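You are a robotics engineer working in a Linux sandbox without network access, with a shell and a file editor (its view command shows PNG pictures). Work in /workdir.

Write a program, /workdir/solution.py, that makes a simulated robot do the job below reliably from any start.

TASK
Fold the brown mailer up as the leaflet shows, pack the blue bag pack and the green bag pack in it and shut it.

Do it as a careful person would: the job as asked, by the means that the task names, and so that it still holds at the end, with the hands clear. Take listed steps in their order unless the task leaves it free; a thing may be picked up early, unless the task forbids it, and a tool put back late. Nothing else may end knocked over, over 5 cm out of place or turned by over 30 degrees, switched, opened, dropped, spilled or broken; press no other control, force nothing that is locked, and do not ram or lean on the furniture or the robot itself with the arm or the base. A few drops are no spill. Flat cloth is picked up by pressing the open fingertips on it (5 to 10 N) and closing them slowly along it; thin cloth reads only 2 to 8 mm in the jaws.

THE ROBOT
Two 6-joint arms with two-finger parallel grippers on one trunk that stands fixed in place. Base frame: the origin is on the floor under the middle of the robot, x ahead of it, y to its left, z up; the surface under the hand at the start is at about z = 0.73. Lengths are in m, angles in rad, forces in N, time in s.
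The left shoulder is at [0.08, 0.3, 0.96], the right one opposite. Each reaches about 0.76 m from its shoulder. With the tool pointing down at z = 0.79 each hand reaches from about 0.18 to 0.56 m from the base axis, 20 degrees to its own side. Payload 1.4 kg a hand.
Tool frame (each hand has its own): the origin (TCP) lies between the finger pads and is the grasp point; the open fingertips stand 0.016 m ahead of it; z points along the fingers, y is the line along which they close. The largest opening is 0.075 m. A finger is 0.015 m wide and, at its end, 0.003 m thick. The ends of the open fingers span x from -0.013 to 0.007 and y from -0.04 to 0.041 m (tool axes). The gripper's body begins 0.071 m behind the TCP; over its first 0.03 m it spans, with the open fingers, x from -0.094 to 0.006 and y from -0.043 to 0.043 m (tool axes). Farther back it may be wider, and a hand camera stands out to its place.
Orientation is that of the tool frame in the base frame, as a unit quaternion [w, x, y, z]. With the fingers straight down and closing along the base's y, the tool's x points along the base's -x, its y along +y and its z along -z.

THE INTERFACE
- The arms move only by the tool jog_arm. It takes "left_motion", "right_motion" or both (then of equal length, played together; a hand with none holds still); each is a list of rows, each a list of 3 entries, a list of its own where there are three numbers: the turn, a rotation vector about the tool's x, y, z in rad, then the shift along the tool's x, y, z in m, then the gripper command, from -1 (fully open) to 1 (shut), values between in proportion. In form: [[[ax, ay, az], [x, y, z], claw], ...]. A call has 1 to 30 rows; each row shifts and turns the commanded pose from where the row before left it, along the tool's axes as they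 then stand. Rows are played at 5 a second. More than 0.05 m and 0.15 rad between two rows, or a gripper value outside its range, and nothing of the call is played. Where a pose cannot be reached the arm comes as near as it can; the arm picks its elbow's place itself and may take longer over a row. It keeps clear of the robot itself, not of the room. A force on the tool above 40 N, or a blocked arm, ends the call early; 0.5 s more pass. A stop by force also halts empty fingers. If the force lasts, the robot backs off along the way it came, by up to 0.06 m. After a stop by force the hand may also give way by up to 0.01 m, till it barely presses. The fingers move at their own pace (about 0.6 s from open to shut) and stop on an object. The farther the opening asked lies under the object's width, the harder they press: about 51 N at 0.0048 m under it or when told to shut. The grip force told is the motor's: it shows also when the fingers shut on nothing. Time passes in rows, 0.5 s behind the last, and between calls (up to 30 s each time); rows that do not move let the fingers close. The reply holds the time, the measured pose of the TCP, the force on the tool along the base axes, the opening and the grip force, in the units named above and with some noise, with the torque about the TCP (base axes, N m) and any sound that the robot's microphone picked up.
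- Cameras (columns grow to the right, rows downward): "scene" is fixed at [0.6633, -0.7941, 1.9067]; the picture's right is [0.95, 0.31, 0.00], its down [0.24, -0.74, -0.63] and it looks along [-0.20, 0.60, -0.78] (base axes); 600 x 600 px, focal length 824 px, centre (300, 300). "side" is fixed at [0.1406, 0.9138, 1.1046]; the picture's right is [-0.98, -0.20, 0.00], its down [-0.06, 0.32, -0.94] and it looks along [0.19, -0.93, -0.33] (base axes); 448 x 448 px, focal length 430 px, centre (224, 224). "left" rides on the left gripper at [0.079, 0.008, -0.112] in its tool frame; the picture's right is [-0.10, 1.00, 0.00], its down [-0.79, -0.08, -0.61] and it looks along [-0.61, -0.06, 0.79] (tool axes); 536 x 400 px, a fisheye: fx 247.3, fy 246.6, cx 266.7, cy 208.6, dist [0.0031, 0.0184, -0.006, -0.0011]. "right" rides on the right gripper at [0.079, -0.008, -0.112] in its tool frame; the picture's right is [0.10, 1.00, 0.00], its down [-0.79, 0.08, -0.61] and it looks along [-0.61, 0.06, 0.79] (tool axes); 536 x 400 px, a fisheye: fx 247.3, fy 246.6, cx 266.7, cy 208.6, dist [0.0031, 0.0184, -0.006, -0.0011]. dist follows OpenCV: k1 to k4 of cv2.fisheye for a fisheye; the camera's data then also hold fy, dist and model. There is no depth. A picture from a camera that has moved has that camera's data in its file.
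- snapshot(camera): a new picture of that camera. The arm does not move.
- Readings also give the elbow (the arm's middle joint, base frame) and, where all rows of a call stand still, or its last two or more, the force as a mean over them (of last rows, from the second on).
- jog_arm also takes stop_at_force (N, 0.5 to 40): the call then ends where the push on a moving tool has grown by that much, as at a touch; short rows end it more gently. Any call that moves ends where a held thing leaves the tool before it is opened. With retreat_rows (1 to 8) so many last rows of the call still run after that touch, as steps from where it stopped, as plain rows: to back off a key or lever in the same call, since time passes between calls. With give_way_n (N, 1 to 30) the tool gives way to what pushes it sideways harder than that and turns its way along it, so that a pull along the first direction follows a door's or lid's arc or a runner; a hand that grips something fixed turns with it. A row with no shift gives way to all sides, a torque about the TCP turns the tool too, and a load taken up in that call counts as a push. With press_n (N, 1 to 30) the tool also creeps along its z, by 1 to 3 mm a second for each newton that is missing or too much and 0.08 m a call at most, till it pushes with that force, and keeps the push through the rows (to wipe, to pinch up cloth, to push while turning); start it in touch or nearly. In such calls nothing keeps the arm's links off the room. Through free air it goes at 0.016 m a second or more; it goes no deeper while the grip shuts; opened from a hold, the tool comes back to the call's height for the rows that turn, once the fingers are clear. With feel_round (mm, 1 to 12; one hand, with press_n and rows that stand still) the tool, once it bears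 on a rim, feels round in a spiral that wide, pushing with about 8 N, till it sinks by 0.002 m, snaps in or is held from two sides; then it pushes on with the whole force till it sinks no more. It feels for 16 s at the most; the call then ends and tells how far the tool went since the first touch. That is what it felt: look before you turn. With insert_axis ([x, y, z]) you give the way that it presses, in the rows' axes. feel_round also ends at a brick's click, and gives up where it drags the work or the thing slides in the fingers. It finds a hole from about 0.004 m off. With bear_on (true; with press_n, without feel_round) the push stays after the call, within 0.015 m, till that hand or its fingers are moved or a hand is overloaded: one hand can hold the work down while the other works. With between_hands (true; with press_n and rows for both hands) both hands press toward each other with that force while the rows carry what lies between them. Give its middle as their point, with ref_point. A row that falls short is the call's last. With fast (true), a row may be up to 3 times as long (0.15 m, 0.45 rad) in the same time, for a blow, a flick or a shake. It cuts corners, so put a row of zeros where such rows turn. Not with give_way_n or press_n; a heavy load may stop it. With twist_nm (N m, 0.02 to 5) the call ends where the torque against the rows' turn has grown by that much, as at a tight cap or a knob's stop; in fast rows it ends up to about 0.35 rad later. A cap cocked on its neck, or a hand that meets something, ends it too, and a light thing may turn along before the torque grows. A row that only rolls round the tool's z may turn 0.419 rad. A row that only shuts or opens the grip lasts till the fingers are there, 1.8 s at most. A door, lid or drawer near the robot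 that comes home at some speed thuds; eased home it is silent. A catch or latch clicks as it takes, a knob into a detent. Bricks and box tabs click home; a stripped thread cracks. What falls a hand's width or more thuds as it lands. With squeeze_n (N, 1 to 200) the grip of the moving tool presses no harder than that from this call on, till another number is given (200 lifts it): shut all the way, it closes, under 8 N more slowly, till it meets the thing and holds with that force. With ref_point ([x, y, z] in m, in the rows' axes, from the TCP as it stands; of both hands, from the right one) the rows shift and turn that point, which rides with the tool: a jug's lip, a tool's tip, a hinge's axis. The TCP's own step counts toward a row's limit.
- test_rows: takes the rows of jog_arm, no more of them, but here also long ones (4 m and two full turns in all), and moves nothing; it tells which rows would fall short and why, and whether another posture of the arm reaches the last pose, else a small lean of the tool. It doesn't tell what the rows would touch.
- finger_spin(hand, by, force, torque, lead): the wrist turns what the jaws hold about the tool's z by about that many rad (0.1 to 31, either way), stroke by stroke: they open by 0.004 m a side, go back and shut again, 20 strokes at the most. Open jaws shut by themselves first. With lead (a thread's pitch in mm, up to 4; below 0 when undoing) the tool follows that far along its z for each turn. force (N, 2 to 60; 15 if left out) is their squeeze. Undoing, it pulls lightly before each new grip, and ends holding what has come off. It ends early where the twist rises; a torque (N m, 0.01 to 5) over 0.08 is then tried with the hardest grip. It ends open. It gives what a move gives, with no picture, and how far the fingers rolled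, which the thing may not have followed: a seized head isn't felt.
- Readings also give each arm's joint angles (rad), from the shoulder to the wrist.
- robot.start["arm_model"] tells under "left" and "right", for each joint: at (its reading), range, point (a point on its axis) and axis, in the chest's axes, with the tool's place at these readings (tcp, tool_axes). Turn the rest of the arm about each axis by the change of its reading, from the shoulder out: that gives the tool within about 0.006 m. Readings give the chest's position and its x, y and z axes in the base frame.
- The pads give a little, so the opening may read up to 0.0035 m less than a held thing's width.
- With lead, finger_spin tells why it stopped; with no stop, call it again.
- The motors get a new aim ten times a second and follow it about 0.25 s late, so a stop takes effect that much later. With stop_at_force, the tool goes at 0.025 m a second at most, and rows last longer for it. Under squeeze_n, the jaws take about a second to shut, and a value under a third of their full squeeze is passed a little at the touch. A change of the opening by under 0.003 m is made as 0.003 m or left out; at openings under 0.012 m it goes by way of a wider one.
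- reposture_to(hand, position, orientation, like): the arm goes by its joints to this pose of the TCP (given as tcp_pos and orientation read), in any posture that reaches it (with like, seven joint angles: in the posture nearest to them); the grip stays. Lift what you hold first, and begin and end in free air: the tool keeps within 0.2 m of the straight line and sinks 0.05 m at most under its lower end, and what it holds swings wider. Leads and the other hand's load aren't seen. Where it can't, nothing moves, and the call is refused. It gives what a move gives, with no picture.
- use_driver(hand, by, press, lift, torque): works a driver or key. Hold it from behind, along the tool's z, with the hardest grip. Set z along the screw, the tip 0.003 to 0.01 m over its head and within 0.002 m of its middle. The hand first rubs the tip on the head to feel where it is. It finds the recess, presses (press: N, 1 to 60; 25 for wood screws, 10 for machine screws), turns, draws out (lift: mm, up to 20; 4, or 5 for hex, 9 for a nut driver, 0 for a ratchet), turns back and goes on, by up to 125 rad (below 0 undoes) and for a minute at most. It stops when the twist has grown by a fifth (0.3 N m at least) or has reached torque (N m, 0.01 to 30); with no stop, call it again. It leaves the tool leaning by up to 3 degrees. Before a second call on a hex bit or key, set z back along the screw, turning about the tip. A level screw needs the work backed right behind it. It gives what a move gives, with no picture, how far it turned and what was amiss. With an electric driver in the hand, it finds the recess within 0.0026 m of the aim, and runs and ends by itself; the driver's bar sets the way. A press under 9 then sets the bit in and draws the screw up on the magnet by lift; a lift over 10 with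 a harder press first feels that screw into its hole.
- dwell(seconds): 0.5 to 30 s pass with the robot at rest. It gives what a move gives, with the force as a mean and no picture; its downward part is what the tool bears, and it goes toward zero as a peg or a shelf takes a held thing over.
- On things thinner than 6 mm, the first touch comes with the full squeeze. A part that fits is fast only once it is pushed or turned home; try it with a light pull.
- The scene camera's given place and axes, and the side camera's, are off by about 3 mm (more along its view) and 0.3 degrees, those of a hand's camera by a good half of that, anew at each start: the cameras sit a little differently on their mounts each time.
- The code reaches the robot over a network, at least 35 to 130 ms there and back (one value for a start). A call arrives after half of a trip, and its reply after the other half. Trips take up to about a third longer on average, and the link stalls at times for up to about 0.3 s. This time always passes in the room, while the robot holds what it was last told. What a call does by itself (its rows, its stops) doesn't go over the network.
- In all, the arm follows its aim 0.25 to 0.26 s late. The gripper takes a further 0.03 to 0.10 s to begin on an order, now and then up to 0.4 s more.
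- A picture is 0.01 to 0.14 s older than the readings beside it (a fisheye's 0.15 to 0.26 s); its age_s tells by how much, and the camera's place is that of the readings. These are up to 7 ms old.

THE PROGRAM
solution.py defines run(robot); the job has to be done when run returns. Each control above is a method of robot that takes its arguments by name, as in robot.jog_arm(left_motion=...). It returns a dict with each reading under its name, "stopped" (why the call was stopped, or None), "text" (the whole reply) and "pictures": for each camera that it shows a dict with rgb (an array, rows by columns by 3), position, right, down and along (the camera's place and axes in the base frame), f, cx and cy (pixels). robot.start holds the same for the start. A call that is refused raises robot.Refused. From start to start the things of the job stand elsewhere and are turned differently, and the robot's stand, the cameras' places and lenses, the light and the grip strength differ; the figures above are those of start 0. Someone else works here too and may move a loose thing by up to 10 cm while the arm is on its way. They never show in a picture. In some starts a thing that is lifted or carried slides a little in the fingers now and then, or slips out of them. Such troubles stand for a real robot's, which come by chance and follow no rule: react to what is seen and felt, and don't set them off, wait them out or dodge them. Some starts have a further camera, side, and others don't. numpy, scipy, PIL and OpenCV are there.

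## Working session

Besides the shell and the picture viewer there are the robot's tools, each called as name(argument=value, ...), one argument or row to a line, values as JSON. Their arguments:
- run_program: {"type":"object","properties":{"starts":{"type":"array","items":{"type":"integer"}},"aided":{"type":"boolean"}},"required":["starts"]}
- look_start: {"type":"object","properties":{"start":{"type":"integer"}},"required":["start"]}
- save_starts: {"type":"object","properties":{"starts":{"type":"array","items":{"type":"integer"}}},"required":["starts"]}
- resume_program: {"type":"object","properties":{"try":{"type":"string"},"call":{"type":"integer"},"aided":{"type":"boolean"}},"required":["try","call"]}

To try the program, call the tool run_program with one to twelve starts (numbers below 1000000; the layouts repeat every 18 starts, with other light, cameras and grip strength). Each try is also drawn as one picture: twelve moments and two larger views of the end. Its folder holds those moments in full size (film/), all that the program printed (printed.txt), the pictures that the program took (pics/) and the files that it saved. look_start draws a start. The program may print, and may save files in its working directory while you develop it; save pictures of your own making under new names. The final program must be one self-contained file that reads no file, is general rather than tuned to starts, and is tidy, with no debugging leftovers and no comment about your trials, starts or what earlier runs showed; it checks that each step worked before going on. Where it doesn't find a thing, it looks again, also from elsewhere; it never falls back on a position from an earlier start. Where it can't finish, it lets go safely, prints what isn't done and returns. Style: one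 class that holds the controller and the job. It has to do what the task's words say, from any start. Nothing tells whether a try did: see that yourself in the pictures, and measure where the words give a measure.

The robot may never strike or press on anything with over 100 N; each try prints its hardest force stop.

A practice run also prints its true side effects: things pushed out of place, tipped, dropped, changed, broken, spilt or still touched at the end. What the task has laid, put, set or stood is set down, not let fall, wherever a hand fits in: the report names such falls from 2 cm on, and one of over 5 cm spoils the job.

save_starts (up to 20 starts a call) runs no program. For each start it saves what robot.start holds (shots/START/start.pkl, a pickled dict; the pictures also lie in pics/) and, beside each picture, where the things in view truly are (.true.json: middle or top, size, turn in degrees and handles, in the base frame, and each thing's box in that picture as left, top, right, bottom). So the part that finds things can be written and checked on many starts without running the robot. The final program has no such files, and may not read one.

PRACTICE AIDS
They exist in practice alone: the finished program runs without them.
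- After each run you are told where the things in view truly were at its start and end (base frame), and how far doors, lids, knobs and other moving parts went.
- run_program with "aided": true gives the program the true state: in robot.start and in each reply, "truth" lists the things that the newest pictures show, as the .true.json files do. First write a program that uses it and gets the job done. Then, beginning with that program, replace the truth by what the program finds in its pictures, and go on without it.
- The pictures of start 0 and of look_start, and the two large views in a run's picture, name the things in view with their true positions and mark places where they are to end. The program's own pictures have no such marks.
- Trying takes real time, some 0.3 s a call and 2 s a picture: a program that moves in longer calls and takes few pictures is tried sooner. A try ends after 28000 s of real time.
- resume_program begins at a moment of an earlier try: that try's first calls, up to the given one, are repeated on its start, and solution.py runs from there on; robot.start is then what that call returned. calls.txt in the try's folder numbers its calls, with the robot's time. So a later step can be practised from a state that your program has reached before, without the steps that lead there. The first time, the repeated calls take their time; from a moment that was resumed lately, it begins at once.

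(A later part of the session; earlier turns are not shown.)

run_program(
  starts=[93,95,76,77,78,79,80,81,82,83,84,85],
  aided=true,
)

```text
start 93: the program ran to its end; ended at 1179 s after 438 calls; force stops 0; side effects: none; picture: runs/117_start93/film.png
truly, at the start (base frame, m): brown mailer middle [0.485, -0.023, 0.731], turned -90.0 degrees; blue bag pack middle [0.484, 0.349, 0.738], turned 135.0 degrees; brown mailer inside top [0.489, -0.023, 0.733], turned -90.0 degrees; green bag pack middle [0.613, -0.371, 0.738], turned -159.0 degrees; brown mailer left front ear middle [0.404, 0.091, 0.731], turned to -0.0 degrees (shut 90.0, open 0.0); brown mailer front wall middle [0.402, -0.023, 0.731], turned to 0.0 degrees (shut 90.0, open 0.0); brown mailer left outer wall middle [0.486, 0.1, 0.731], turned to -0.0 degrees (shut 90.0, open 0.0); brown mailer left wall top middle [0.486, 0.133, 0.731], turned to 0.0 degrees (shut 90.0, open 0.0); brown mailer left inner wall middle [0.486, 0.165, 0.731], turned to 0.0 degrees (shut 90.0, open 0.0); brown mailer left back ear middle [0.568, 0.09, 0.731], turned to 0.0 degrees (shut 90.0, open 0.0); brown mailer right front ear middle [0.403, -0.137, 0.731], turned to -0.0 degrees (shut 90.0, open 0.0); brown mailer back wall middle [0.569, -0.023, 0.731], turned to -0.0 degrees (shut 90.0, open 0.0); brown mailer right outer wall middle [0.485, -0.146, 0.731], turned to -0.0 degrees (shut 90.0, open 0.0); brown mailer right wall top middle [0.485, -0.179, 0.731], turned to 0.0 degrees (shut 90.0, open 0.0); brown mailer left lid wing middle [0.652, 0.08, 0.731], turned to 0.0 degrees (shut 90.0, open 0.0); brown mailer right back ear middle [0.567, -0.137, 0.731], turned to 0.0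 degrees (shut 90.0, open 0.0)
truly, at the end (base frame, m): brown mailer middle [0.467, -0.076, 0.731], turned 12.0 degrees; blue bag pack middle [0.463, -0.082, 0.741], turned -168.0 degrees; brown mailer inside top [0.466, -0.073, 0.733], turned 12.0 degrees; green bag pack middle [0.464, -0.075, 0.758], turned 11.0 degrees; brown mailer left front ear middle [0.385, -0.126, 0.76], turned to 89.5 degrees (shut 90.0, open 0.0); brown mailer left wall top middle [0.378, -0.096, 0.791], turned to 81.7 degrees (shut 90.0, open 0.0); brown mailer left outer wall middle [0.375, -0.096, 0.761], turned to 89.6 degrees (shut 90.0, open 0.0); brown mailer left inner wall middle [0.382, -0.095, 0.763], turned to 97.5 degrees (shut 90.0, open 0.0); brown mailer left lid wing middle [0.391, -0.092, 0.767], turned to 102.1 degrees (shut 90.0, open 0.0); brown mailer front wall middle [0.478, -0.129, 0.761], turned to 89.4 degrees (shut 90.0, open 0.0); brown mailer tuck flap middle [0.478, -0.127, 0.76], turned to 88.1 degrees (shut 90.0, open 0.0); brown mailer left back ear middle [0.372, -0.067, 0.759], turned to 89.5 degrees (shut 90.0, open 0.0); brown mailer lid middle [0.466, -0.076, 0.788], turned to 91.5 degrees (shut 90.0, open 0.0); brown mailer right front ear middle [0.561, -0.087, 0.76], turned to 89.5 degrees (shut 90.0, open 0.0); brown mailer back wall middle [0.455, -0.024, 0.761], turned to 91.0 degrees (shut 90.0, open 0.0); brown mailer right lid wing middle [0.542, -0.059, 0.767], turned to 102.7 degrees (shut 90.0, open 0.0)
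truly, parts that move: brown mailer left front ear turns from 90 (shut) to 0 (open) degrees: -0 at the start, -19.4 to 152.3 on the way, 89.5 at the end; brown mailer front wall turns from 90 (shut) to 0 (open) degrees: 0 at the start, 0 to 145 on the way, 89.4 at the end; brown mailer left outer wall turns from 90 (shut) to 0 (open) degrees: -0 at the start, -0 to 90.5 on the way, 89.6 at the end; brown mailer left wall top turns from 90 (shut) to 0 (open) degrees: 0 at the start, 0 to 96 on the way, 81.7 at the end; brown mailer left inner wall turns from 90 (shut) to 0 (open) degrees: 0 at the start, 0 to 108.4 on the way, 97.5 at the end; brown mailer left back ear turns from 90 (shut) to 0 (open) degrees: 0 at the start, -14.6 to 159.8 on the way, 89.5 at the end; brown mailer right front ear turns from 90 (shut) to 0 (open) degrees: -0 at the start, -19.4 to 141.1 on the way, 89.5 at the end; brown mailer back wall turns from 90 (shut) to 0 (open) degrees: -0 at the start, -0 to 148.6 on the way, 91 at the end
plan ((0, 20, -12, -12), (6, 8))
The mailer is folded, packed and shut.

start 95: the program ran to its end; ended at 1182 s after 435 calls; force stops 0; side effects: none; picture: runs/117_start95/film.png
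truly, at the start (base frame, m): brown mailer middle [0.353, 0.128, 0.731], turned 142.0 degrees; blue bag pack middle [0.431, 0.421, 0.738], turned 2.0 degrees; brown mailer inside top [0.35, 0.125, 0.733], turned 142.0 degrees; green bag pack middle [0.402, -0.294, 0.738], turned 122.0 degrees; brown mailer right front ear middle [0.315, 0.263, 0.731], turned to -0.0 degrees (shut 90.0, open 0.0); brown mailer right outer wall middle [0.256, 0.204, 0.731], turned to -0.0 degrees (shut 90.0, open 0.0); brown mailer front wall middle [0.404, 0.193, 0.731], turned to 0.0 degrees (shut 90.0, open 0.0); brown mailer right wall top middle [0.23, 0.225, 0.731], turned to -0.0 degrees (shut 90.0, open 0.0); brown mailer right inner wall middle [0.205, 0.245, 0.731], turned to -0.0 degrees (shut 90.0, open 0.0); brown mailer right back ear middle [0.213, 0.134, 0.731], turned to 0.0 degrees (shut 90.0, open 0.0); brown mailer left front ear middle [0.493, 0.122, 0.731], turned to -0.0 degrees (shut 90.0, open 0.0); brown mailer back wall middle [0.301, 0.063, 0.731], turned to -0.0 degrees (shut 90.0, open 0.0); brown mailer left outer wall middle [0.449, 0.052, 0.731], turned to -0.0 degrees (shut 90.0, open 0.0); brown mailer right lid wing middle [0.169, 0.062, 0.731], turned to -0.0 degrees (shut 90.0, open 0.0); brown mailer left wall top middle [0.475, 0.032, 0.731], turned to 0.0 degrees (shut 90.0, open 0.0); brown mailer left back ear middle [0.391, -0.007, 0.731], turned to 0.0 degrees (shut 90.0, open 0.0)
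truly, at the end (base frame, m): brown mailer middle [0.447, -0.077, 0.731], turned 14.0 degrees; blue bag pack middle [0.445, -0.076, 0.741], turned 12.0 degrees; brown mailer inside top [0.446, -0.074, 0.733], turned 14.0 degrees; green bag pack middle [0.447, -0.076, 0.758], turned 15.0 degrees; brown mailer left front ear middle [0.367, -0.128, 0.76], turned to 89.5 degrees (shut 90.0, open 0.0); brown mailer left wall top middle [0.359, -0.099, 0.791], turned to 81.3 degrees (shut 90.0, open 0.0); brown mailer left outer wall middle [0.356, -0.1, 0.761], turned to 89.6 degrees (shut 90.0, open 0.0); brown mailer left inner wall middle [0.363, -0.098, 0.763], turned to 97.9 degrees (shut 90.0, open 0.0); brown mailer left lid wing middle [0.372, -0.095, 0.767], turned to 102.9 degrees (shut 90.0, open 0.0); brown mailer front wall middle [0.46, -0.13, 0.761], turned to 89.4 degrees (shut 90.0, open 0.0); brown mailer tuck flap middle [0.459, -0.127, 0.76], turned to 88.1 degrees (shut 90.0, open 0.0); brown mailer left back ear middle [0.352, -0.07, 0.759], turned to 89.5 degrees (shut 90.0, open 0.0); brown mailer lid middle [0.447, -0.077, 0.788], turned to 91.5 degrees (shut 90.0, open 0.0); brown mailer right front ear middle [0.542, -0.086, 0.76], turned to 89.5 degrees (shut 90.0, open 0.0); brown mailer back wall middle [0.434, -0.025, 0.761], turned to 91.1 degrees (shut 90.0, open 0.0); brown mailer right wall top middle [0.534, -0.056, 0.791], turned to 81.5 degrees (shut 90.0, open 0.0)
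truly, parts that move: brown mailer right front ear turns from 90 (shut) to 0 (open) degrees: -0 at the start, -19.5 to 154.4 on the way, 89.5 at the end; brown mailer right outer wall turns from 90 (shut) to 0 (open) degrees: -0 at the start, -0 to 90.4 on the way, 89.6 at the end; brown mailer front wall turns from 90 (shut) to 0 (open) degrees: 0 at the start, 0 to 145 on the way, 89.4 at the end; brown mailer right wall top turns from 90 (shut) to 0 (open) degrees: -0 at the start, -0 to 96.2 on the way, 81.5 at the end; brown mailer right inner wall turns from 90 (shut) to 0 (open) degrees: -0 at the start, -0 to 106.5 on the way, 97.8 at the end; brown mailer right back ear turns from 90 (shut) to 0 (open) degrees: 0 at the start, -25 to 150.5 on the way, 89.5 at the end; brown mailer left front ear turns from 90 (shut) to 0 (open) degrees: -0 at the start, -19.5 to 153.4 on the way, 89.5 at the end; brown mailer back wall turns from 90 (shut) to 0 (open) degrees: -0 at the start, -0.1 to 148.3 on the way, 91.1 at the end
plan ((0, -24, 12, 0), (10, 10))
The mailer is folded, packed and shut.

start 76: the program ran to its end; ended at 1216 s after 435 calls; force stops 0; side effects: none; picture: runs/117_start76/film.png
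truly, at the start (base frame, m): brown mailer middle [0.333, -0.014, 0.731], turned -70.0 degrees; blue bag pack middle [0.328, 0.343, 0.738], turned 163.0 degrees; brown mailer inside top [0.337, -0.012, 0.733], turned -70.0 degrees; green bag pack middle [0.518, -0.204, 0.738], turned 70.0 degrees; brown mailer left inner wall middle [0.268, 0.163, 0.731], turned to 0.0 degrees (shut 90.0, open 0.0); brown mailer left back ear middle [0.37, 0.121, 0.731], turned to 0.0 degrees (shut 90.0, open 0.0); brown mailer left wall top middle [0.279, 0.132, 0.731], turned to 0.0 degrees (shut 90.0, open 0.0); brown mailer left outer wall middle [0.29, 0.101, 0.731], turned to -0.0 degrees (shut 90.0, open 0.0); brown mailer left lid wing middle [0.453, 0.141, 0.731], turned to 0.0 degrees (shut 90.0, open 0.0); brown mailer left front ear middle [0.216, 0.064, 0.731], turned to -0.0 degrees (shut 90.0, open 0.0); brown mailer back wall middle [0.411, 0.015, 0.731], turned to -0.0 degrees (shut 90.0, open 0.0); brown mailer lid middle [0.488, 0.044, 0.731], turned to -0.0 degrees (shut 90.0, open 0.0); brown mailer tuck flap middle [0.561, 0.071, 0.731], turned to -0.0 degrees (shut 90.0, open 0.0); brown mailer front wall middle [0.255, -0.043, 0.731], turned to 0.0 degrees (shut 90.0, open 0.0); brown mailer right inner wall middle [0.398, -0.19, 0.731], turned to 0.0 degrees (shut 90.0, open 0.0); brown mailer right back ear middle [0.449, -0.092, 0.731], turned to 0.0 degrees (shut 90.0, open 0.0)
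truly, at the end (base frame, m): brown mailer middle [0.442, -0.095, 0.731], turned 13.0 degrees; blue bag pack middle [0.442, -0.098, 0.741], turned -168.0 degrees; brown mailer inside top [0.442, -0.091, 0.733], turned 13.0 degrees; green bag pack middle [0.449, -0.092, 0.758], turned -167.0 degrees; brown mailer left front ear middle [0.361, -0.145, 0.76], turned to 89.5 degrees (shut 90.0, open 0.0); brown mailer left wall top middle [0.354, -0.115, 0.791], turned to 81.2 degrees (shut 90.0, open 0.0); brown mailer left outer wall middle [0.351, -0.116, 0.761], turned to 89.6 degrees (shut 90.0, open 0.0); brown mailer left inner wall middle [0.358, -0.114, 0.763], turned to 98.0 degrees (shut 90.0, open 0.0); brown mailer left lid wing middle [0.367, -0.111, 0.767], turned to 103.1 degrees (shut 90.0, open 0.0); brown mailer front wall middle [0.454, -0.148, 0.761], turned to 89.4 degrees (shut 90.0, open 0.0); brown mailer tuck flap middle [0.454, -0.145, 0.76], turned to 88.1 degrees (shut 90.0, open 0.0); brown mailer left back ear middle [0.348, -0.086, 0.759], turned to 89.5 degrees (shut 90.0, open 0.0); brown mailer lid middle [0.442, -0.095, 0.788], turned to 91.5 degrees (shut 90.0, open 0.0); brown mailer right front ear middle [0.537, -0.106, 0.76], turned to 89.5 degrees (shut 90.0, open 0.0); brown mailer back wall middle [0.431, -0.043, 0.761], turned to 91.0 degrees (shut 90.0, open 0.0); brown mailer right wall top middle [0.531, -0.076, 0.791], turned to 81.3 degrees (shut 90.0, open 0.0)
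truly, parts that move: brown mailer left inner wall turns from 90 (shut) to 0 (open) degrees: 0 at the start, 0 to 107.4 on the way, 98 at the end; brown mailer left back ear turns from 90 (shut) to 0 (open) degrees: 0 at the start, -27.2 to 141 on the way, 89.5 at the end; brown mailer left wall top turns from 90 (shut) to 0 (open) degrees: 0 at the start, 0 to 97.8 on the way, 81.2 at the end; brown mailer left outer wall turns from 90 (shut) to 0 (open) degrees: -0 at the start, -0 to 90.4 on the way, 89.6 at the end; brown mailer left lid wing turns from 90 (shut) to 0 (open) degrees: 0 at the start, -8.6 to 172 on the way, 103.1 at the end; brown mailer left front ear turns from 90 (shut) to 0 (open) degrees: -0 at the start, -19.4 to 135.6 on the way, 89.5 at the end; brown mailer back wall turns from 90 (shut) to 0 (open) degrees: -0 at the start, -0 to 148.9 on the way, 91 at the end; brown mailer lid turns from 90 (shut) to 0 (open) degrees: -0 at the start, -4.9 to 91.5 on the way, 91.5 at the end
plan ((-12, -12, 20, 0), (12, 12))
The mailer is folded, packed and shut.

start 77: the program ran to its end; ended at 1299 s after 490 calls; force stops 1, the hardest at 40 N; side effects: none; picture: runs/117_start77/film.png
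truly, at the start (base frame, m): brown mailer middle [0.353, 0.128, 0.731], turned 142.0 degrees; blue bag pack middle [0.431, 0.421, 0.738], turned 2.0 degrees; brown mailer inside top [0.35, 0.125, 0.733], turned 142.0 degrees; green bag pack middle [0.402, -0.294, 0.738], turned 122.0 degrees; brown mailer right front ear middle [0.315, 0.263, 0.731], turned to -0.0 degrees (shut 90.0, open 0.0); brown mailer right outer wall middle [0.256, 0.204, 0.731], turned to -0.0 degrees (shut 90.0, open 0.0); brown mailer front wall middle [0.404, 0.193, 0.731], turned to 0.0 degrees (shut 90.0, open 0.0); brown mailer right wall top middle [0.231, 0.225, 0.731], turned to -0.0 degrees (shut 90.0, open 0.0); brown mailer right inner wall middle [0.205, 0.245, 0.731], turned to -0.0 degrees (shut 90.0, open 0.0); brown mailer right back ear middle [0.213, 0.134, 0.731], turned to 0.0 degrees (shut 90.0, open 0.0); brown mailer left front ear middle [0.493, 0.122, 0.731], turned to -0.0 degrees (shut 90.0, open 0.0); brown mailer back wall middle [0.301, 0.063, 0.731], turned to -0.0 degrees (shut 90.0, open 0.0); brown mailer left outer wall middle [0.449, 0.052, 0.731], turned to -0.0 degrees (shut 90.0, open 0.0); brown mailer right lid wing middle [0.169, 0.062, 0.731], turned to -0.0 degrees (shut 90.0, open 0.0); brown mailer left wall top middle [0.475, 0.031, 0.731], turned to 0.0 degrees (shut 90.0, open 0.0); brown mailer left back ear middle [0.391, -0.007, 0.731], turned to 0.0 degrees (shut 90.0, open 0.0)
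truly, at the end (base frame, m): brown mailer middle [0.441, -0.092, 0.731], turned 15.0 degrees; blue bag pack middle [0.44, -0.094, 0.741], turned 14.0 degrees; brown mailer inside top [0.44, -0.088, 0.733], turned 15.0 degrees; green bag pack middle [0.442, -0.089, 0.758], turned 15.0 degrees; brown mailer left front ear middle [0.361, -0.144, 0.76], turned to 89.5 degrees (shut 90.0, open 0.0); brown mailer left wall top middle [0.353, -0.115, 0.791], turned to 81.2 degrees (shut 90.0, open 0.0); brown mailer left outer wall middle [0.35, -0.116, 0.761], turned to 89.6 degrees (shut 90.0, open 0.0); brown mailer left inner wall middle [0.357, -0.114, 0.763], turned to 98.0 degrees (shut 90.0, open 0.0); brown mailer left lid wing middle [0.366, -0.111, 0.767], turned to 102.7 degrees (shut 90.0, open 0.0); brown mailer front wall middle [0.454, -0.145, 0.761], turned to 89.4 degrees (shut 90.0, open 0.0); brown mailer tuck flap middle [0.454, -0.142, 0.76], turned to 88.1 degrees (shut 90.0, open 0.0); brown mailer left back ear middle [0.346, -0.086, 0.759], turned to 89.5 degrees (shut 90.0, open 0.0); brown mailer lid middle [0.441, -0.092, 0.788], turned to 91.5 degrees (shut 90.0, open 0.0); brown mailer back wall middle [0.427, -0.04, 0.761], turned to 91.0 degrees (shut 90.0, open 0.0); brown mailer right front ear middle [0.536, -0.099, 0.76], turned to 89.5 degrees (shut 90.0, open 0.0); brown mailer right wall top middle [0.528, -0.069, 0.791], turned to 78.5 degrees (shut 90.0, open 0.0)
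truly, parts that move: brown mailer right front ear turns from 90 (shut) to 0 (open) degrees: -0 at the start, -20.4 to 151.9 on the way, 89.5 at the end; brown mailer right outer wall turns from 90 (shut) to 0 (open) degrees: -0 at the start, -0 to 90.4 on the way, 89.6 at the end; brown mailer front wall turns from 90 (shut) to 0 (open) degrees: 0 at the start, 0 to 145.3 on the way, 89.4 at the end; brown mailer right wall top turns from 90 (shut) to 0 (open) degrees: -0 at the start, -0 to 80 on the way, 78.5 at the end; brown mailer right inner wall turns from 90 (shut) to 0 (open) degrees: -0 at the start, -0 to 114 on the way, 100.6 at the end; brown mailer right back ear turns from 90 (shut) to 0 (open) degrees: 0 at the start, -24.9 to 130.3 on the way, 89.5 at the end; brown mailer left front ear turns from 90 (shut) to 0 (open) degrees: -0 at the start, -20.4 to 151.7 on the way, 89.5 at the end; brown mailer back wall turns from 90 (shut) to 0 (open) degrees: -0 at the start, -0 to 148.3 on the way, 91 at the end
plan ((0, 12, 0, -24), (8, 6))
Setback: stopped in row 19 (right hand): the force on the tool passed its limit at 40 N (the readings are from after the stop).
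Setback: the tabs do not click.
The mailer is folded, packed and shut.

start 78: the program ran to its end; ended at 1307 s after 466 calls; force stops 0; side effects: none; picture: runs/117_start78/film.png
truly, at the start (base frame, m): brown mailer middle [0.421, -0.064, 0.731], turned -150.0 degrees; blue bag pack middle [0.547, 0.271, 0.738], turned -121.0 degrees; brown mailer inside top [0.423, -0.068, 0.733], turned -150.0 degrees; green bag pack middle [0.423, -0.384, 0.738], turned -179.0 degrees; brown mailer right back ear middle [0.364, -0.192, 0.731], turned to 0.0 degrees (shut 90.0, open 0.0); brown mailer right wall top middle [0.286, -0.142, 0.731], turned to 0.0 degrees (shut 90.0, open 0.0); brown mailer right outer wall middle [0.315, -0.126, 0.731], turned to -0.0 degrees (shut 90.0, open 0.0); brown mailer right inner wall middle [0.258, -0.159, 0.731], turned to 0.0 degrees (shut 90.0, open 0.0); brown mailer right lid wing middle [0.415, -0.26, 0.731], turned to 0.0 degrees (shut 90.0, open 0.0); brown mailer back wall middle [0.463, -0.137, 0.731], turned to -0.0 degrees (shut 90.0, open 0.0); brown mailer right front ear middle [0.282, -0.05, 0.731], turned to -0.0 degrees (shut 90.0, open 0.0); brown mailer lid middle [0.504, -0.207, 0.731], turned to -0.0 degrees (shut 90.0, open 0.0); brown mailer tuck flap middle [0.544, -0.275, 0.731], turned to -0.0 degrees (shut 90.0, open 0.0); brown mailer front wall middle [0.379, 0.008, 0.731], turned to 0.0 degrees (shut 90.0, open 0.0); brown mailer left back ear middle [0.561, -0.078, 0.731], turned to 0.0 degrees (shut 90.0, open 0.0); brown mailer left lid wing middle [0.594, -0.156, 0.731], turned to 0.0 degrees (shut 90.0, open 0.0)
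truly, at the end (base frame, m): brown mailer middle [0.443, -0.081, 0.731], turned 14.0 degrees; blue bag pack middle [0.438, -0.083, 0.741], turned -167.0 degrees; brown mailer inside top [0.442, -0.077, 0.733], turned 14.0 degrees; green bag pack middle [0.441, -0.081, 0.758], turned 16.0 degrees; brown mailer left front ear middle [0.362, -0.132, 0.76], turned to 89.5 degrees (shut 90.0, open 0.0); brown mailer left wall top middle [0.355, -0.103, 0.791], turned to 80.5 degrees (shut 90.0, open 0.0); brown mailer left outer wall middle [0.352, -0.103, 0.761], turned to 89.6 degrees (shut 90.0, open 0.0); brown mailer left inner wall middle [0.359, -0.102, 0.763], turned to 98.7 degrees (shut 90.0, open 0.0); brown mailer left lid wing middle [0.367, -0.099, 0.767], turned to 102.2 degrees (shut 90.0, open 0.0); brown mailer front wall middle [0.456, -0.134, 0.761], turned to 89.4 degrees (shut 90.0, open 0.0); brown mailer tuck flap middle [0.455, -0.131, 0.76], turned to 88.1 degrees (shut 90.0, open 0.0); brown mailer left back ear middle [0.348, -0.074, 0.759], turned to 89.5 degrees (shut 90.0, open 0.0); brown mailer lid middle [0.442, -0.081, 0.788], turned to 91.5 degrees (shut 90.0, open 0.0); brown mailer right front ear middle [0.537, -0.089, 0.76], turned to 89.5 degrees (shut 90.0, open 0.0); brown mailer back wall middle [0.43, -0.029, 0.761], turned to 91.0 degrees (shut 90.0, open 0.0); brown mailer right wall top middle [0.53, -0.059, 0.791], turned to 80.7 degrees (shut 90.0, open 0.0)
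truly, parts that move: brown mailer right back ear turns from 90 (shut) to 0 (open) degrees: 0 at the start, -27.2 to 154.2 on the way, 89.5 at the end; brown mailer right wall top turns from 90 (shut) to 0 (open) degrees: 0 at the start, 0 to 97.5 on the way, 80.7 at the end; brown mailer right outer wall turns from 90 (shut) to 0 (open) degrees: -0 at the start, -0 to 90 on the way, 89.6 at the end; brown mailer right inner wall turns from 90 (shut) to 0 (open) degrees: 0 at the start, -1 to 112.2 on the way, 98.5 at the end; brown mailer right lid wing turns from 90 (shut) to 0 (open) degrees: 0 at the start, -8.7 to 172 on the way, 102.2 at the end; brown mailer back wall turns from 90 (shut) to 0 (open) degrees: -0 at the start, -0.1 to 148.8 on the way, 91 at the end; brown mailer right front ear turns from 90 (shut) to 0 (open) degrees: -0 at the start, -19.7 to 148.7 on the way, 89.5 at the end; brown mailer lid turns from 90 (shut) to 0 (open) degrees: -0 at the start, -5.4 to 91.5 on the way, 91.5 at the end
plan ((12, 0, -22, 0), (6, 6))
Setback: the rolled side is not in the jaws.
The mailer is folded, packed and shut.

start 79: the program ran to its end; ended at 1100 s after 412 calls; force stops 0; side effects: none; picture: runs/117_start79/film.png
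truly, at the start (base frame, m): brown mailer middle [0.428, -0.045, 0.731], turned -76.0 degrees; blue bag pack middle [0.487, 0.255, 0.738], turned 167.0 degrees; brown mailer inside top [0.431, -0.044, 0.733], turned -76.0 degrees; green bag pack middle [0.616, -0.266, 0.738], turned 96.0 degrees; brown mailer left inner wall middle [0.383, 0.138, 0.731], turned to 0.0 degrees (shut 90.0, open 0.0); brown mailer left wall top middle [0.39, 0.107, 0.731], turned to 0.0 degrees (shut 90.0, open 0.0); brown mailer left outer wall middle [0.398, 0.075, 0.731], turned to -0.0 degrees (shut 90.0, open 0.0); brown mailer left back ear middle [0.48, 0.085, 0.731], turned to 0.0 degrees (shut 90.0, open 0.0); brown mailer left front ear middle [0.321, 0.046, 0.731], turned to -0.0 degrees (shut 90.0, open 0.0); brown mailer left lid wing middle [0.564, 0.095, 0.731], turned to 0.0 degrees (shut 90.0, open 0.0); brown mailer back wall middle [0.509, -0.025, 0.731], turned to -0.0 degrees (shut 90.0, open 0.0); brown mailer front wall middle [0.347, -0.065, 0.731], turned to 0.0 degrees (shut 90.0, open 0.0); brown mailer lid middle [0.588, -0.005, 0.731], turned to -0.0 degrees (shut 90.0, open 0.0); brown mailer tuck flap middle [0.664, 0.013, 0.731], turned to -0.0 degrees (shut 90.0, open 0.0); brown mailer right back ear middle [0.534, -0.136, 0.731], turned to 0.0 degrees (shut 90.0, open 0.0); brown mailer right outer wall middle [0.457, -0.164, 0.731], turned to -0.0 degrees (shut 90.0, open 0.0)
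truly, at the end (base frame, m): brown mailer middle [0.451, -0.009, 0.731], turned -95.0 degrees; blue bag pack middle [0.397, 0.466, 0.738], turned -179.0 degrees; brown mailer inside top [0.455, -0.009, 0.733], turned -95.0 degrees; green bag pack middle [0.415, -0.47, 0.738], turned 0.0 degrees; brown mailer left inner wall middle [0.466, 0.152, 0.767], turned to 0.3 degrees (shut 90.0, open 0.0); brown mailer right lid wing middle [0.498, -0.117, 0.843], turned to 0.6 degrees (shut 90.0, open 0.0); brown mailer right wall top middle [0.443, -0.098, 0.791], turned to 80.9 degrees (shut 90.0, open 0.0); brown mailer right front ear middle [0.412, -0.095, 0.761], turned to 89.5 degrees (shut 90.0, open 0.0); brown mailer left wall top middle [0.465, 0.144, 0.736], turned to 74.0 degrees (shut 90.0, open 0.0); brown mailer right outer wall middle [0.443, -0.102, 0.761], turned to 89.6 degrees (shut 90.0, open 0.0); brown mailer right inner wall middle [0.443, -0.095, 0.763], turned to 98.3 degrees (shut 90.0, open 0.0); brown mailer right back ear middle [0.474, -0.101, 0.76], turned to 89.5 degrees (shut 90.0, open 0.0); brown mailer left front ear middle [0.428, 0.083, 0.761], turned to 92.2 degrees (shut 90.0, open 0.0); brown mailer left outer wall middle [0.463, 0.114, 0.732], turned to 1.1 degrees (shut 90.0, open 0.0); brown mailer left lid wing middle [0.518, 0.089, 0.843], turned to -1.1 degrees (shut 90.0, open 0.0); brown mailer left back ear middle [0.49, 0.073, 0.76], turned to 101.3 degrees (shut 90.0, open 0.0)
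truly, parts that move: brown mailer left inner wall turns from 90 (shut) to 0 (open) degrees: 0 at the start, -1.3 to 10.9 on the way, 0.3 at the end; brown mailer left wall top turns from 90 (shut) to 0 (open) degrees: 0 at the start, 0 to 150.1 on the way, 74 at the end; brown mailer left outer wall turns from 90 (shut) to 0 (open) degrees: -0 at the start, -0.5 to 35.3 on the way, 1.1 at the end; brown mailer left back ear turns from 90 (shut) to 0 (open) degrees: 0 at the start, -25.8 to 169.2 on the way, 101.3 at the end; brown mailer left front ear turns from 90 (shut) to 0 (open) degrees: -0 at the start, -20 to 153.9 on the way, 92.2 at the end; brown mailer left lid wing turns from 90 (shut) to 0 (open) degrees: 0 at the start, -2.5 to 0.9 on the way, -1.1 at the end; brown mailer back wall turns from 90 (shut) to 0 (open) degrees: -0 at the start, -0 to 148.1 on the way, 88.8 at the end; brown mailer front wall turns from 90 (shut) to 0 (open) degrees: 0 at the start, 0 to 145.2 on the way, 87.6 at the end
plan ((-22, 0, 0, 12), (8, 8))
Setback: the rolled side is not in the jaws.
Setback: the rolled side is not in the jaws.
Setback: the ear does not give way.
Setback: the ear does not give way.
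Setback: the ear does not give way.
Stopped, because a panel does not stay folded. Not done: roll the side walls over; put the packs in; fold the wings and the tuck flap; shut the lid.

start 80: the program ran to its end; ended at 1175 s after 428 calls; force stops 0; side effects: none; picture: runs/117_start80/film.png
truly, at the start (base frame, m): brown mailer middle [0.447, 0.058, 0.731], turned -141.0 degrees; blue bag pack middle [0.526, 0.361, 0.738], turned -81.0 degrees; brown mailer inside top [0.45, 0.055, 0.733], turned -141.0 degrees; green bag pack middle [0.437, -0.307, 0.738], turned 57.0 degrees; brown mailer right inner wall middle [0.3, -0.06, 0.731], turned to 0.0 degrees (shut 90.0, open 0.0); brown mailer right wall top middle [0.325, -0.039, 0.731], turned to 0.0 degrees (shut 90.0, open 0.0); brown mailer right outer wall middle [0.351, -0.019, 0.731], turned to -0.0 degrees (shut 90.0, open 0.0); brown mailer right back ear middle [0.41, -0.077, 0.731], turned to 0.0 degrees (shut 90.0, open 0.0); brown mailer right front ear middle [0.307, 0.051, 0.731], turned to -0.0 degrees (shut 90.0, open 0.0); brown mailer front wall middle [0.395, 0.123, 0.731], turned to 0.0 degrees (shut 90.0, open 0.0); brown mailer right lid wing middle [0.47, -0.136, 0.731], turned to 0.0 degrees (shut 90.0, open 0.0); brown mailer back wall middle [0.499, -0.007, 0.731], turned to -0.0 degrees (shut 90.0, open 0.0); brown mailer left front ear middle [0.485, 0.193, 0.731], turned to -0.0 degrees (shut 90.0, open 0.0); brown mailer lid middle [0.55, -0.071, 0.731], turned to -0.0 degrees (shut 90.0, open 0.0); brown mailer left outer wall middle [0.543, 0.135, 0.731], turned to -0.0 degrees (shut 90.0, open 0.0); brown mailer tuck flap middle [0.599, -0.132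, 0.731], turned to -0.0 degrees (shut 90.0, open 0.0)
truly, at the end (base frame, m): brown mailer middle [0.433, -0.076, 0.731], turned 11.0 degrees; blue bag pack middle [0.428, -0.079, 0.741], turned -170.0 degrees; brown mailer inside top [0.432, -0.072, 0.733], turned 11.0 degrees; green bag pack middle [0.436, -0.079, 0.758], turned -168.0 degrees; brown mailer left front ear middle [0.351, -0.124, 0.76], turned to 89.5 degrees (shut 90.0, open 0.0); brown mailer left wall top middle [0.345, -0.094, 0.791], turned to 81.4 degrees (shut 90.0, open 0.0); brown mailer front wall middle [0.444, -0.129, 0.761], turned to 89.4 degrees (shut 90.0, open 0.0); brown mailer left outer wall middle [0.341, -0.095, 0.761], turned to 89.6 degrees (shut 90.0, open 0.0); brown mailer tuck flap middle [0.443, -0.126, 0.76], turned to 88.1 degrees (shut 90.0, open 0.0); brown mailer left inner wall middle [0.348, -0.093, 0.763], turned to 97.8 degrees (shut 90.0, open 0.0); brown mailer left lid wing middle [0.357, -0.09, 0.767], turned to 102.9 degrees (shut 90.0, open 0.0); brown mailer lid middle [0.433, -0.075, 0.788], turned to 91.5 degrees (shut 90.0, open 0.0); brown mailer left back ear middle [0.339, -0.065, 0.759], turned to 89.5 degrees (shut 90.0, open 0.0); brown mailer right front ear middle [0.528, -0.088, 0.76], turned to 89.5 degrees (shut 90.0, open 0.0); brown mailer right wall top middle [0.522, -0.058, 0.791], turned to 80.6 degrees (shut 90.0, open 0.0); brown mailer back wall middle [0.422, -0.024, 0.761], turned to 91.0 degrees (shut 90.0, open 0.0)
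truly, parts that move: brown mailer right inner wall turns from 90 (shut) to 0 (open) degrees: 0 at the start, 0 to 113.7 on the way, 98.6 at the end; brown mailer right wall top turns from 90 (shut) to 0 (open) degrees: 0 at the start, 0 to 96.2 on the way, 80.6 at the end; brown mailer right outer wall turns from 90 (shut) to 0 (open) degrees: -0 at the start, -0 to 90.6 on the way, 89.6 at the end; brown mailer right back ear turns from 90 (shut) to 0 (open) degrees: 0 at the start, -26.3 to 163.4 on the way, 89.5 at the end; brown mailer right front ear turns from 90 (shut) to 0 (open) degrees: -0 at the start, -20.6 to 156.9 on the way, 89.5 at the end; brown mailer front wall turns from 90 (shut) to 0 (open) degrees: 0 at the start, 0 to 145.4 on the way, 89.4 at the end; brown mailer right lid wing turns from 90 (shut) to 0 (open) degrees: 0 at the start, -11.5 to 172 on the way, 103.1 at the end; brown mailer back wall turns from 90 (shut) to 0 (open) degrees: -0 at the start, -0 to 148.8 on the way, 91 at the end
plan ((0, -18, 16, 16), (10, 12))
The mailer is folded, packed and shut.

start 81: the program ran to its end; ended at 1330 s after 528 calls; force stops 0; side effects: none; picture: runs/117_start81/film.png
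truly, at the start (base frame, m): brown mailer middle [0.533, -0.047, 0.731], turned 47.0 degrees; blue bag pack middle [0.489, 0.256, 0.738], turned -22.0 degrees; brown mailer inside top [0.53, -0.045, 0.733], turned 47.0 degrees; green bag pack middle [0.354, -0.359, 0.738], turned 30.0 degrees; brown mailer left inner wall middle [0.406, -0.186, 0.731], turned to 0.0 degrees (shut 90.0, open 0.0); brown mailer left back ear middle [0.396, -0.076, 0.731], turned to 0.0 degrees (shut 90.0, open 0.0); brown mailer left wall top middle [0.427, -0.162, 0.731], turned to 0.0 degrees (shut 90.0, open 0.0); brown mailer left lid wing middle [0.341, -0.011, 0.731], turned to 0.0 degrees (shut 90.0, open 0.0); brown mailer left outer wall middle [0.45, -0.138, 0.731], turned to -0.0 degrees (shut 90.0, open 0.0); brown mailer left front ear middle [0.516, -0.187, 0.731], turned to -0.0 degrees (shut 90.0, open 0.0); brown mailer back wall middle [0.471, 0.009, 0.731], turned to -0.0 degrees (shut 90.0, open 0.0); brown mailer lid middle [0.411, 0.065, 0.731], turned to -0.0 degrees (shut 90.0, open 0.0); brown mailer tuck flap middle [0.354, 0.117, 0.731], turned to -0.0 degrees (shut 90.0, open 0.0); brown mailer front wall middle [0.594, -0.104, 0.731], turned to 0.0 degrees (shut 90.0, open 0.0); brown mailer right lid wing middle [0.481, 0.141, 0.731], turned to 0.0 degrees (shut 90.0, open 0.0); brown mailer right back ear middle [0.549, 0.092, 0.731], turned to 0.0 degrees (shut 90.0, open 0.0)
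truly, at the end (base frame, m): brown mailer middle [0.419, 0.002, 0.731], turned -92.0 degrees; blue bag pack middle [0.402, 0.473, 0.738], turned 1.0 degrees; brown mailer inside top [0.423, 0.002, 0.733], turned -92.0 degrees; green bag pack middle [0.401, -0.463, 0.738], turned -1.0 degrees; brown mailer left inner wall middle [0.425, 0.19, 0.733], turned to 0.4 degrees (shut 90.0, open 0.0); brown mailer right wall top middle [0.415, -0.129, 0.781], turned to 35.5 degrees (shut 90.0, open 0.0); brown mailer left wall top middle [0.424, 0.157, 0.732], turned to 0.8 degrees (shut 90.0, open 0.0); brown mailer right inner wall middle [0.416, -0.102, 0.794], turned to 72.8 degrees (shut 90.0, open 0.0); brown mailer right outer wall middle [0.415, -0.11, 0.755], turned to 51.4 degrees (shut 90.0, open 0.0); brown mailer right lid wing middle [0.487, -0.104, 0.842], turned to 0.4 degrees (shut 90.0, open 0.0); brown mailer right front ear middle [0.384, -0.087, 0.761], turned to 89.5 degrees (shut 90.0, open 0.0); brown mailer left outer wall middle [0.423, 0.125, 0.732], turned to 0.6 degrees (shut 90.0, open 0.0); brown mailer left front ear middle [0.39, 0.093, 0.761], turned to 89.7 degrees (shut 90.0, open 0.0); brown mailer left lid wing middle [0.494, 0.103, 0.842], turned to -1.2 degrees (shut 90.0, open 0.0); brown mailer right back ear middle [0.451, -0.094, 0.763], turned to 79.7 degrees (shut 90.0, open 0.0); brown mailer left back ear middle [0.457, 0.086, 0.763], turned to 100.0 degrees (shut 90.0, open 0.0)
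truly, parts that move: brown mailer left inner wall turns from 90 (shut) to 0 (open) degrees: 0 at the start, 0 to 0.6 on the way, 0.4 at the end; brown mailer left back ear turns from 90 (shut) to 0 (open) degrees: 0 at the start, -26.5 to 167.2 on the way, 100 at the end; brown mailer left wall top turns from 90 (shut) to 0 (open) degrees: 0 at the start, 0 to 2.3 on the way, 0.8 at the end; brown mailer left lid wing turns from 90 (shut) to 0 (open) degrees: 0 at the start, -8.2 to 0.8 on the way, -1.2 at the end; brown mailer left outer wall turns from 90 (shut) to 0 (open) degrees: -0 at the start, -0 to 7.5 on the way, 0.6 at the end; brown mailer left front ear turns from 90 (shut) to 0 (open) degrees: -0 at the start, -18.3 to 152.1 on the way, 89.7 at the end; brown mailer back wall turns from 90 (shut) to 0 (open) degrees: -0 at the start, -0 to 148.7 on the way, 81.4 at the end; brown mailer lid turns from 90 (shut) to 0 (open) degrees: -0 at the start, -1 to 1.4 on the way, -0.7 at the end
plan ((16, 16, 0, -18), (12, 10))
Setback: the tabs do not click.
Setback: the tabs do not click.
Setback: the tabs do not click.
Setback: the tabs do not click.
Setback: the tabs do not click.
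Stopped, because a panel does not stay folded. Not done: roll the side walls over; put the packs in; fold the wings and the tuck flap; shut the lid.

start 82: the program ran to its end; ended at 1144 s after 420 calls; force stops 0; side effects: none; picture: runs/117_start82/film.png
truly, at the start (base frame, m): brown mailer middle [0.37, 0.041, 0.731], turned -107.0 degrees; blue bag pack middle [0.437, 0.379, 0.738], turned 4.0 degrees; brown mailer inside top [0.374, 0.04, 0.733], turned -107.0 degrees; green bag pack middle [0.503, -0.232, 0.738], turned -156.0 degrees; brown mailer right inner wall middle [0.314, -0.139, 0.731], turned to 0.0 degrees (shut 90.0, open 0.0); brown mailer right wall top middle [0.324, -0.108, 0.731], turned to 0.0 degrees (shut 90.0, open 0.0); brown mailer left inner wall middle [0.426, 0.22, 0.731], turned to 0.0 degrees (shut 90.0, open 0.0); brown mailer left front ear middle [0.326, 0.174, 0.731], turned to -0.0 degrees (shut 90.0, open 0.0); brown mailer left wall top middle [0.417, 0.19, 0.731], turned to 0.0 degrees (shut 90.0, open 0.0); brown mailer right outer wall middle [0.333, -0.077, 0.731], turned to -0.0 degrees (shut 90.0, open 0.0); brown mailer right back ear middle [0.415, -0.092, 0.731], turned to 0.0 degrees (shut 90.0, open 0.0)
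truly, at the end (base frame, m): brown mailer middle [0.45, -0.079, 0.731], turned 12.0 degrees; blue bag pack middle [0.449, -0.083, 0.741], turned 11.0 degrees; brown mailer inside top [0.449, -0.075, 0.733], turned 12.0 degrees; green bag pack middle [0.449, -0.079, 0.758], turned 14.0 degrees; brown mailer left front ear middle [0.369, -0.128, 0.76], turned to 89.5 degrees (shut 90.0, open 0.0); brown mailer left wall top middle [0.362, -0.098, 0.791], turned to 80.3 degrees (shut 90.0, open 0.0); brown mailer left outer wall middle [0.359, -0.099, 0.761], turned to 89.6 degrees (shut 90.0, open 0.0); brown mailer left inner wall middle [0.366, -0.097, 0.763], turned to 98.9 degrees (shut 90.0, open 0.0); brown mailer front wall middle [0.462, -0.132, 0.761], turned to 89.4 degrees (shut 90.0, open 0.0); brown mailer left lid wing middle [0.374, -0.094, 0.767], turned to 102.7 degrees (shut 90.0, open 0.0); brown mailer tuck flap middle [0.461, -0.129, 0.76], turned to 88.1 degrees (shut 90.0, open 0.0); brown mailer left back ear middle [0.356, -0.069, 0.759], turned to 89.5 degrees (shut 90.0, open 0.0); brown mailer lid middle [0.45, -0.078, 0.788], turned to 91.5 degrees (shut 90.0, open 0.0); brown mailer right front ear middle [0.545, -0.089, 0.76], turned to 89.5 degrees (shut 90.0, open 0.0); brown mailer back wall middle [0.439, -0.027, 0.761], turned to 91.0 degrees (shut 90.0, open 0.0); brown mailer right wall top middle [0.538, -0.059, 0.791], turned to 80.6 degrees (shut 90.0, open 0.0)
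truly, parts that move: brown mailer right inner wall turns from 90 (shut) to 0 (open) degrees: 0 at the start, 0 to 111.7 on the way, 98.6 at the end; brown mailer right wall top turns from 90 (shut) to 0 (open) degrees: 0 at the start, 0 to 97.5 on the way, 80.6 at the end; brown mailer left inner wall turns from 90 (shut) to 0 (open) degrees: 0 at the start, 0 to 105.7 on the way, 98.9 at the end; brown mailer left front ear turns from 90 (shut) to 0 (open) degrees: -0 at the start, -23.2 to 153.7 on the way, 89.5 at the end; brown mailer left wall top turns from 90 (shut) to 0 (open) degrees: 0 at the start, 0 to 95.7 on the way, 80.3 at the end; brown mailer right outer wall turns from 90 (shut) to 0 (open) degrees: -0 at the start, -0 to 90.4 on the way, 89.6 at the end; brown mailer right back ear turns from 90 (shut) to 0 (open) degrees: 0 at the start, -26.3 to 150.1 on the way, 89.5 at the end; brown mailer left outer wall turns from 90 (shut) to 0 (open) degrees: -0 at the start, -0 to 90.5 on the way, 89.6 at the end
plan ((8, 8, -18, 0), (8, 3))
The mailer is folded, packed and shut.

start 83: the program ran to its end; ended at 1155 s after 427 calls; force stops 1, the hardest at 40 N; side effects: none; picture: runs/117_start83/film.png
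truly, at the start (base frame, m): brown mailer middle [0.447, -0.026, 0.731], turned -123.0 degrees; blue bag pack middle [0.602, 0.293, 0.738], turned 4.0 degrees; brown mailer inside top [0.45, -0.028, 0.733], turned -123.0 degrees; green bag pack middle [0.431, -0.418, 0.738], turned 2.0 degrees; brown mailer right inner wall middle [0.344, -0.183, 0.731], turned to 0.0 degrees (shut 90.0, open 0.0); brown mailer right wall top middle [0.362, -0.156, 0.731], turned to 0.0 degrees (shut 90.0, open 0.0); brown mailer right outer wall middle [0.38, -0.129, 0.731], turned to -0.0 degrees (shut 90.0, open 0.0); brown mailer right back ear middle [0.454, -0.166, 0.731], turned to 0.0 degrees (shut 90.0, open 0.0); brown mailer right front ear middle [0.316, -0.076, 0.731], turned to -0.0 degrees (shut 90.0, open 0.0); brown mailer right lid wing middle [0.53, -0.203, 0.731], turned to 0.0 degrees (shut 90.0, open 0.0); brown mailer back wall middle [0.517, -0.071, 0.731], turned to -0.0 degrees (shut 90.0, open 0.0); brown mailer front wall middle [0.377, 0.02, 0.731], turned to 0.0 degrees (shut 90.0, open 0.0); brown mailer lid middle [0.586, -0.116, 0.731], turned to -0.0 degrees (shut 90.0, open 0.0); brown mailer tuck flap middle [0.651, -0.159, 0.731], turned to -0.0 degrees (shut 90.0, open 0.0); brown mailer left outer wall middle [0.514, 0.077, 0.731], turned to -0.0 degrees (shut 90.0, open 0.0); brown mailer left back ear middle [0.578, 0.025, 0.731], turned to 0.0 degrees (shut 90.0, open 0.0)
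truly, at the end (base frame, m): brown mailer middle [0.455, -0.074, 0.731], turned 13.0 degrees; blue bag pack middle [0.456, -0.078, 0.741], turned 13.0 degrees; brown mailer inside top [0.454, -0.07, 0.733], turned 13.0 degrees; green bag pack middle [0.454, -0.071, 0.758], turned -166.0 degrees; brown mailer left front ear middle [0.375, -0.124, 0.76], turned to 89.5 degrees (shut 90.0, open 0.0); brown mailer left wall top middle [0.368, -0.094, 0.791], turned to 80.6 degrees (shut 90.0, open 0.0); brown mailer left outer wall middle [0.364, -0.095, 0.761], turned to 89.6 degrees (shut 90.0, open 0.0); brown mailer left inner wall middle [0.371, -0.094, 0.763], turned to 98.7 degrees (shut 90.0, open 0.0); brown mailer left lid wing middle [0.379, -0.091, 0.767], turned to 100.1 degrees (shut 90.0, open 0.0); brown mailer front wall middle [0.468, -0.126, 0.761], turned to 89.4 degrees (shut 90.0, open 0.0); brown mailer tuck flap middle [0.467, -0.124, 0.76], turned to 88.1 degrees (shut 90.0, open 0.0); brown mailer left back ear middle [0.361, -0.065, 0.759], turned to 89.5 degrees (shut 90.0, open 0.0); brown mailer lid middle [0.455, -0.073, 0.788], turned to 91.5 degrees (shut 90.0, open 0.0); brown mailer right front ear middle [0.55, -0.083, 0.76], turned to 89.5 degrees (shut 90.0, open 0.0); brown mailer back wall middle [0.443, -0.022, 0.761], turned to 91.0 degrees (shut 90.0, open 0.0); brown mailer right wall top middle [0.543, -0.053, 0.791], turned to 81.0 degrees (shut 90.0, open 0.0)
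truly, parts that move: brown mailer right inner wall turns from 90 (shut) to 0 (open) degrees: 0 at the start, 0 to 109.6 on the way, 98.2 at the end; brown mailer right wall top turns from 90 (shut) to 0 (open) degrees: 0 at the start, 0 to 95.7 on the way, 81 at the end; brown mailer right outer wall turns from 90 (shut) to 0 (open) degrees: -0 at the start, -0 to 90.4 on the way, 89.6 at the end; brown mailer right back ear turns from 90 (shut) to 0 (open) degrees: 0 at the start, -26.3 to 151.5 on the way, 89.5 at the end; brown mailer right front ear turns from 90 (shut) to 0 (open) degrees: -0 at the start, -20.4 to 132.3 on the way, 89.5 at the end; brown mailer right lid wing turns from 90 (shut) to 0 (open) degrees: 0 at the start, -4 to 172 on the way, 102.7 at the end; brown mailer back wall turns from 90 (shut) to 0 (open) degrees: -0 at the start, -0 to 148.5 on the way, 91 at the end; brown mailer front wall turns from 90 (shut) to 0 (open) degrees: 0 at the start, 0 to 145.3 on the way, 89.4 at the end
plan ((12, 12, -15, 0), (3, 8))
Setback: stopped in row 14 (right hand): the force on the tool passed its limit at 40 N (the readings are from after the stop).
The mailer is folded, packed and shut.

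start 84: the program ran to its end; ended at 1184 s after 436 calls; force stops 0; side effects: none; picture: runs/117_start84/film.png
truly, at the start (base frame, m): brown mailer middle [0.422, 0.109, 0.731], turned 19.0 degrees; blue bag pack middle [0.526, 0.44, 0.738], turned -21.0 degrees; brown mailer inside top [0.421, 0.113, 0.733], turned 19.0 degrees; green bag pack middle [0.292, -0.182, 0.738], turned 158.0 degrees; brown mailer left front ear middle [0.341, -0.006, 0.731], turned to -0.0 degrees (shut 90.0, open 0.0); brown mailer left inner wall middle [0.244, 0.048, 0.731], turned to 0.0 degrees (shut 90.0, open 0.0); brown mailer left wall top middle [0.275, 0.058, 0.731], turned to 0.0 degrees (shut 90.0, open 0.0); brown mailer left outer wall middle [0.306, 0.069, 0.731], turned to -0.0 degrees (shut 90.0, open 0.0); brown mailer front wall middle [0.449, 0.03, 0.731], turned to 0.0 degrees (shut 90.0, open 0.0); brown mailer left back ear middle [0.288, 0.15, 0.731], turned to 0.0 degrees (shut 90.0, open 0.0); brown mailer tuck flap middle [0.342, 0.339, 0.731], turned to -0.0 degrees (shut 90.0, open 0.0); brown mailer back wall middle [0.395, 0.188, 0.731], turned to -0.0 degrees (shut 90.0, open 0.0); brown mailer left lid wing middle [0.27, 0.232, 0.731], turned to 0.0 degrees (shut 90.0, open 0.0); brown mailer right front ear middle [0.556, 0.068, 0.731], turned to -0.0 degrees (shut 90.0, open 0.0); brown mailer lid middle [0.368, 0.266, 0.731], turned to -0.0 degrees (shut 90.0, open 0.0); brown mailer right lid wing middle [0.466, 0.3, 0.731], turned to 0.0 degrees (shut 90.0, open 0.0)
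truly, at the end (base frame, m): brown mailer middle [0.446, -0.08, 0.731], turned 15.0 degrees; blue bag pack middle [0.442, -0.081, 0.741], turned 12.0 degrees; brown mailer inside top [0.444, -0.077, 0.733], turned 15.0 degrees; green bag pack middle [0.445, -0.078, 0.758], turned 13.0 degrees; brown mailer left front ear middle [0.366, -0.133, 0.76], turned to 89.5 degrees (shut 90.0, open 0.0); brown mailer left wall top middle [0.358, -0.104, 0.791], turned to 81.3 degrees (shut 90.0, open 0.0); brown mailer left outer wall middle [0.355, -0.104, 0.761], turned to 89.6 degrees (shut 90.0, open 0.0); brown mailer left inner wall middle [0.362, -0.103, 0.763], turned to 97.9 degrees (shut 90.0, open 0.0); brown mailer left lid wing middle [0.371, -0.099, 0.767], turned to 102.9 degrees (shut 90.0, open 0.0); brown mailer front wall middle [0.459, -0.133, 0.761], turned to 89.4 degrees (shut 90.0, open 0.0); brown mailer tuck flap middle [0.459, -0.13, 0.76], turned to 88.0 degrees (shut 90.0, open 0.0); brown mailer left back ear middle [0.351, -0.075, 0.759], turned to 89.5 degrees (shut 90.0, open 0.0); brown mailer lid middle [0.445, -0.08, 0.788], turned to 91.5 degrees (shut 90.0, open 0.0); brown mailer back wall middle [0.432, -0.029, 0.761], turned to 91.0 degrees (shut 90.0, open 0.0); brown mailer right front ear middle [0.54, -0.087, 0.76], turned to 89.5 degrees (shut 90.0, open 0.0); brown mailer right wall top middle [0.533, -0.057, 0.791], turned to 81.0 degrees (shut 90.0, open 0.0)
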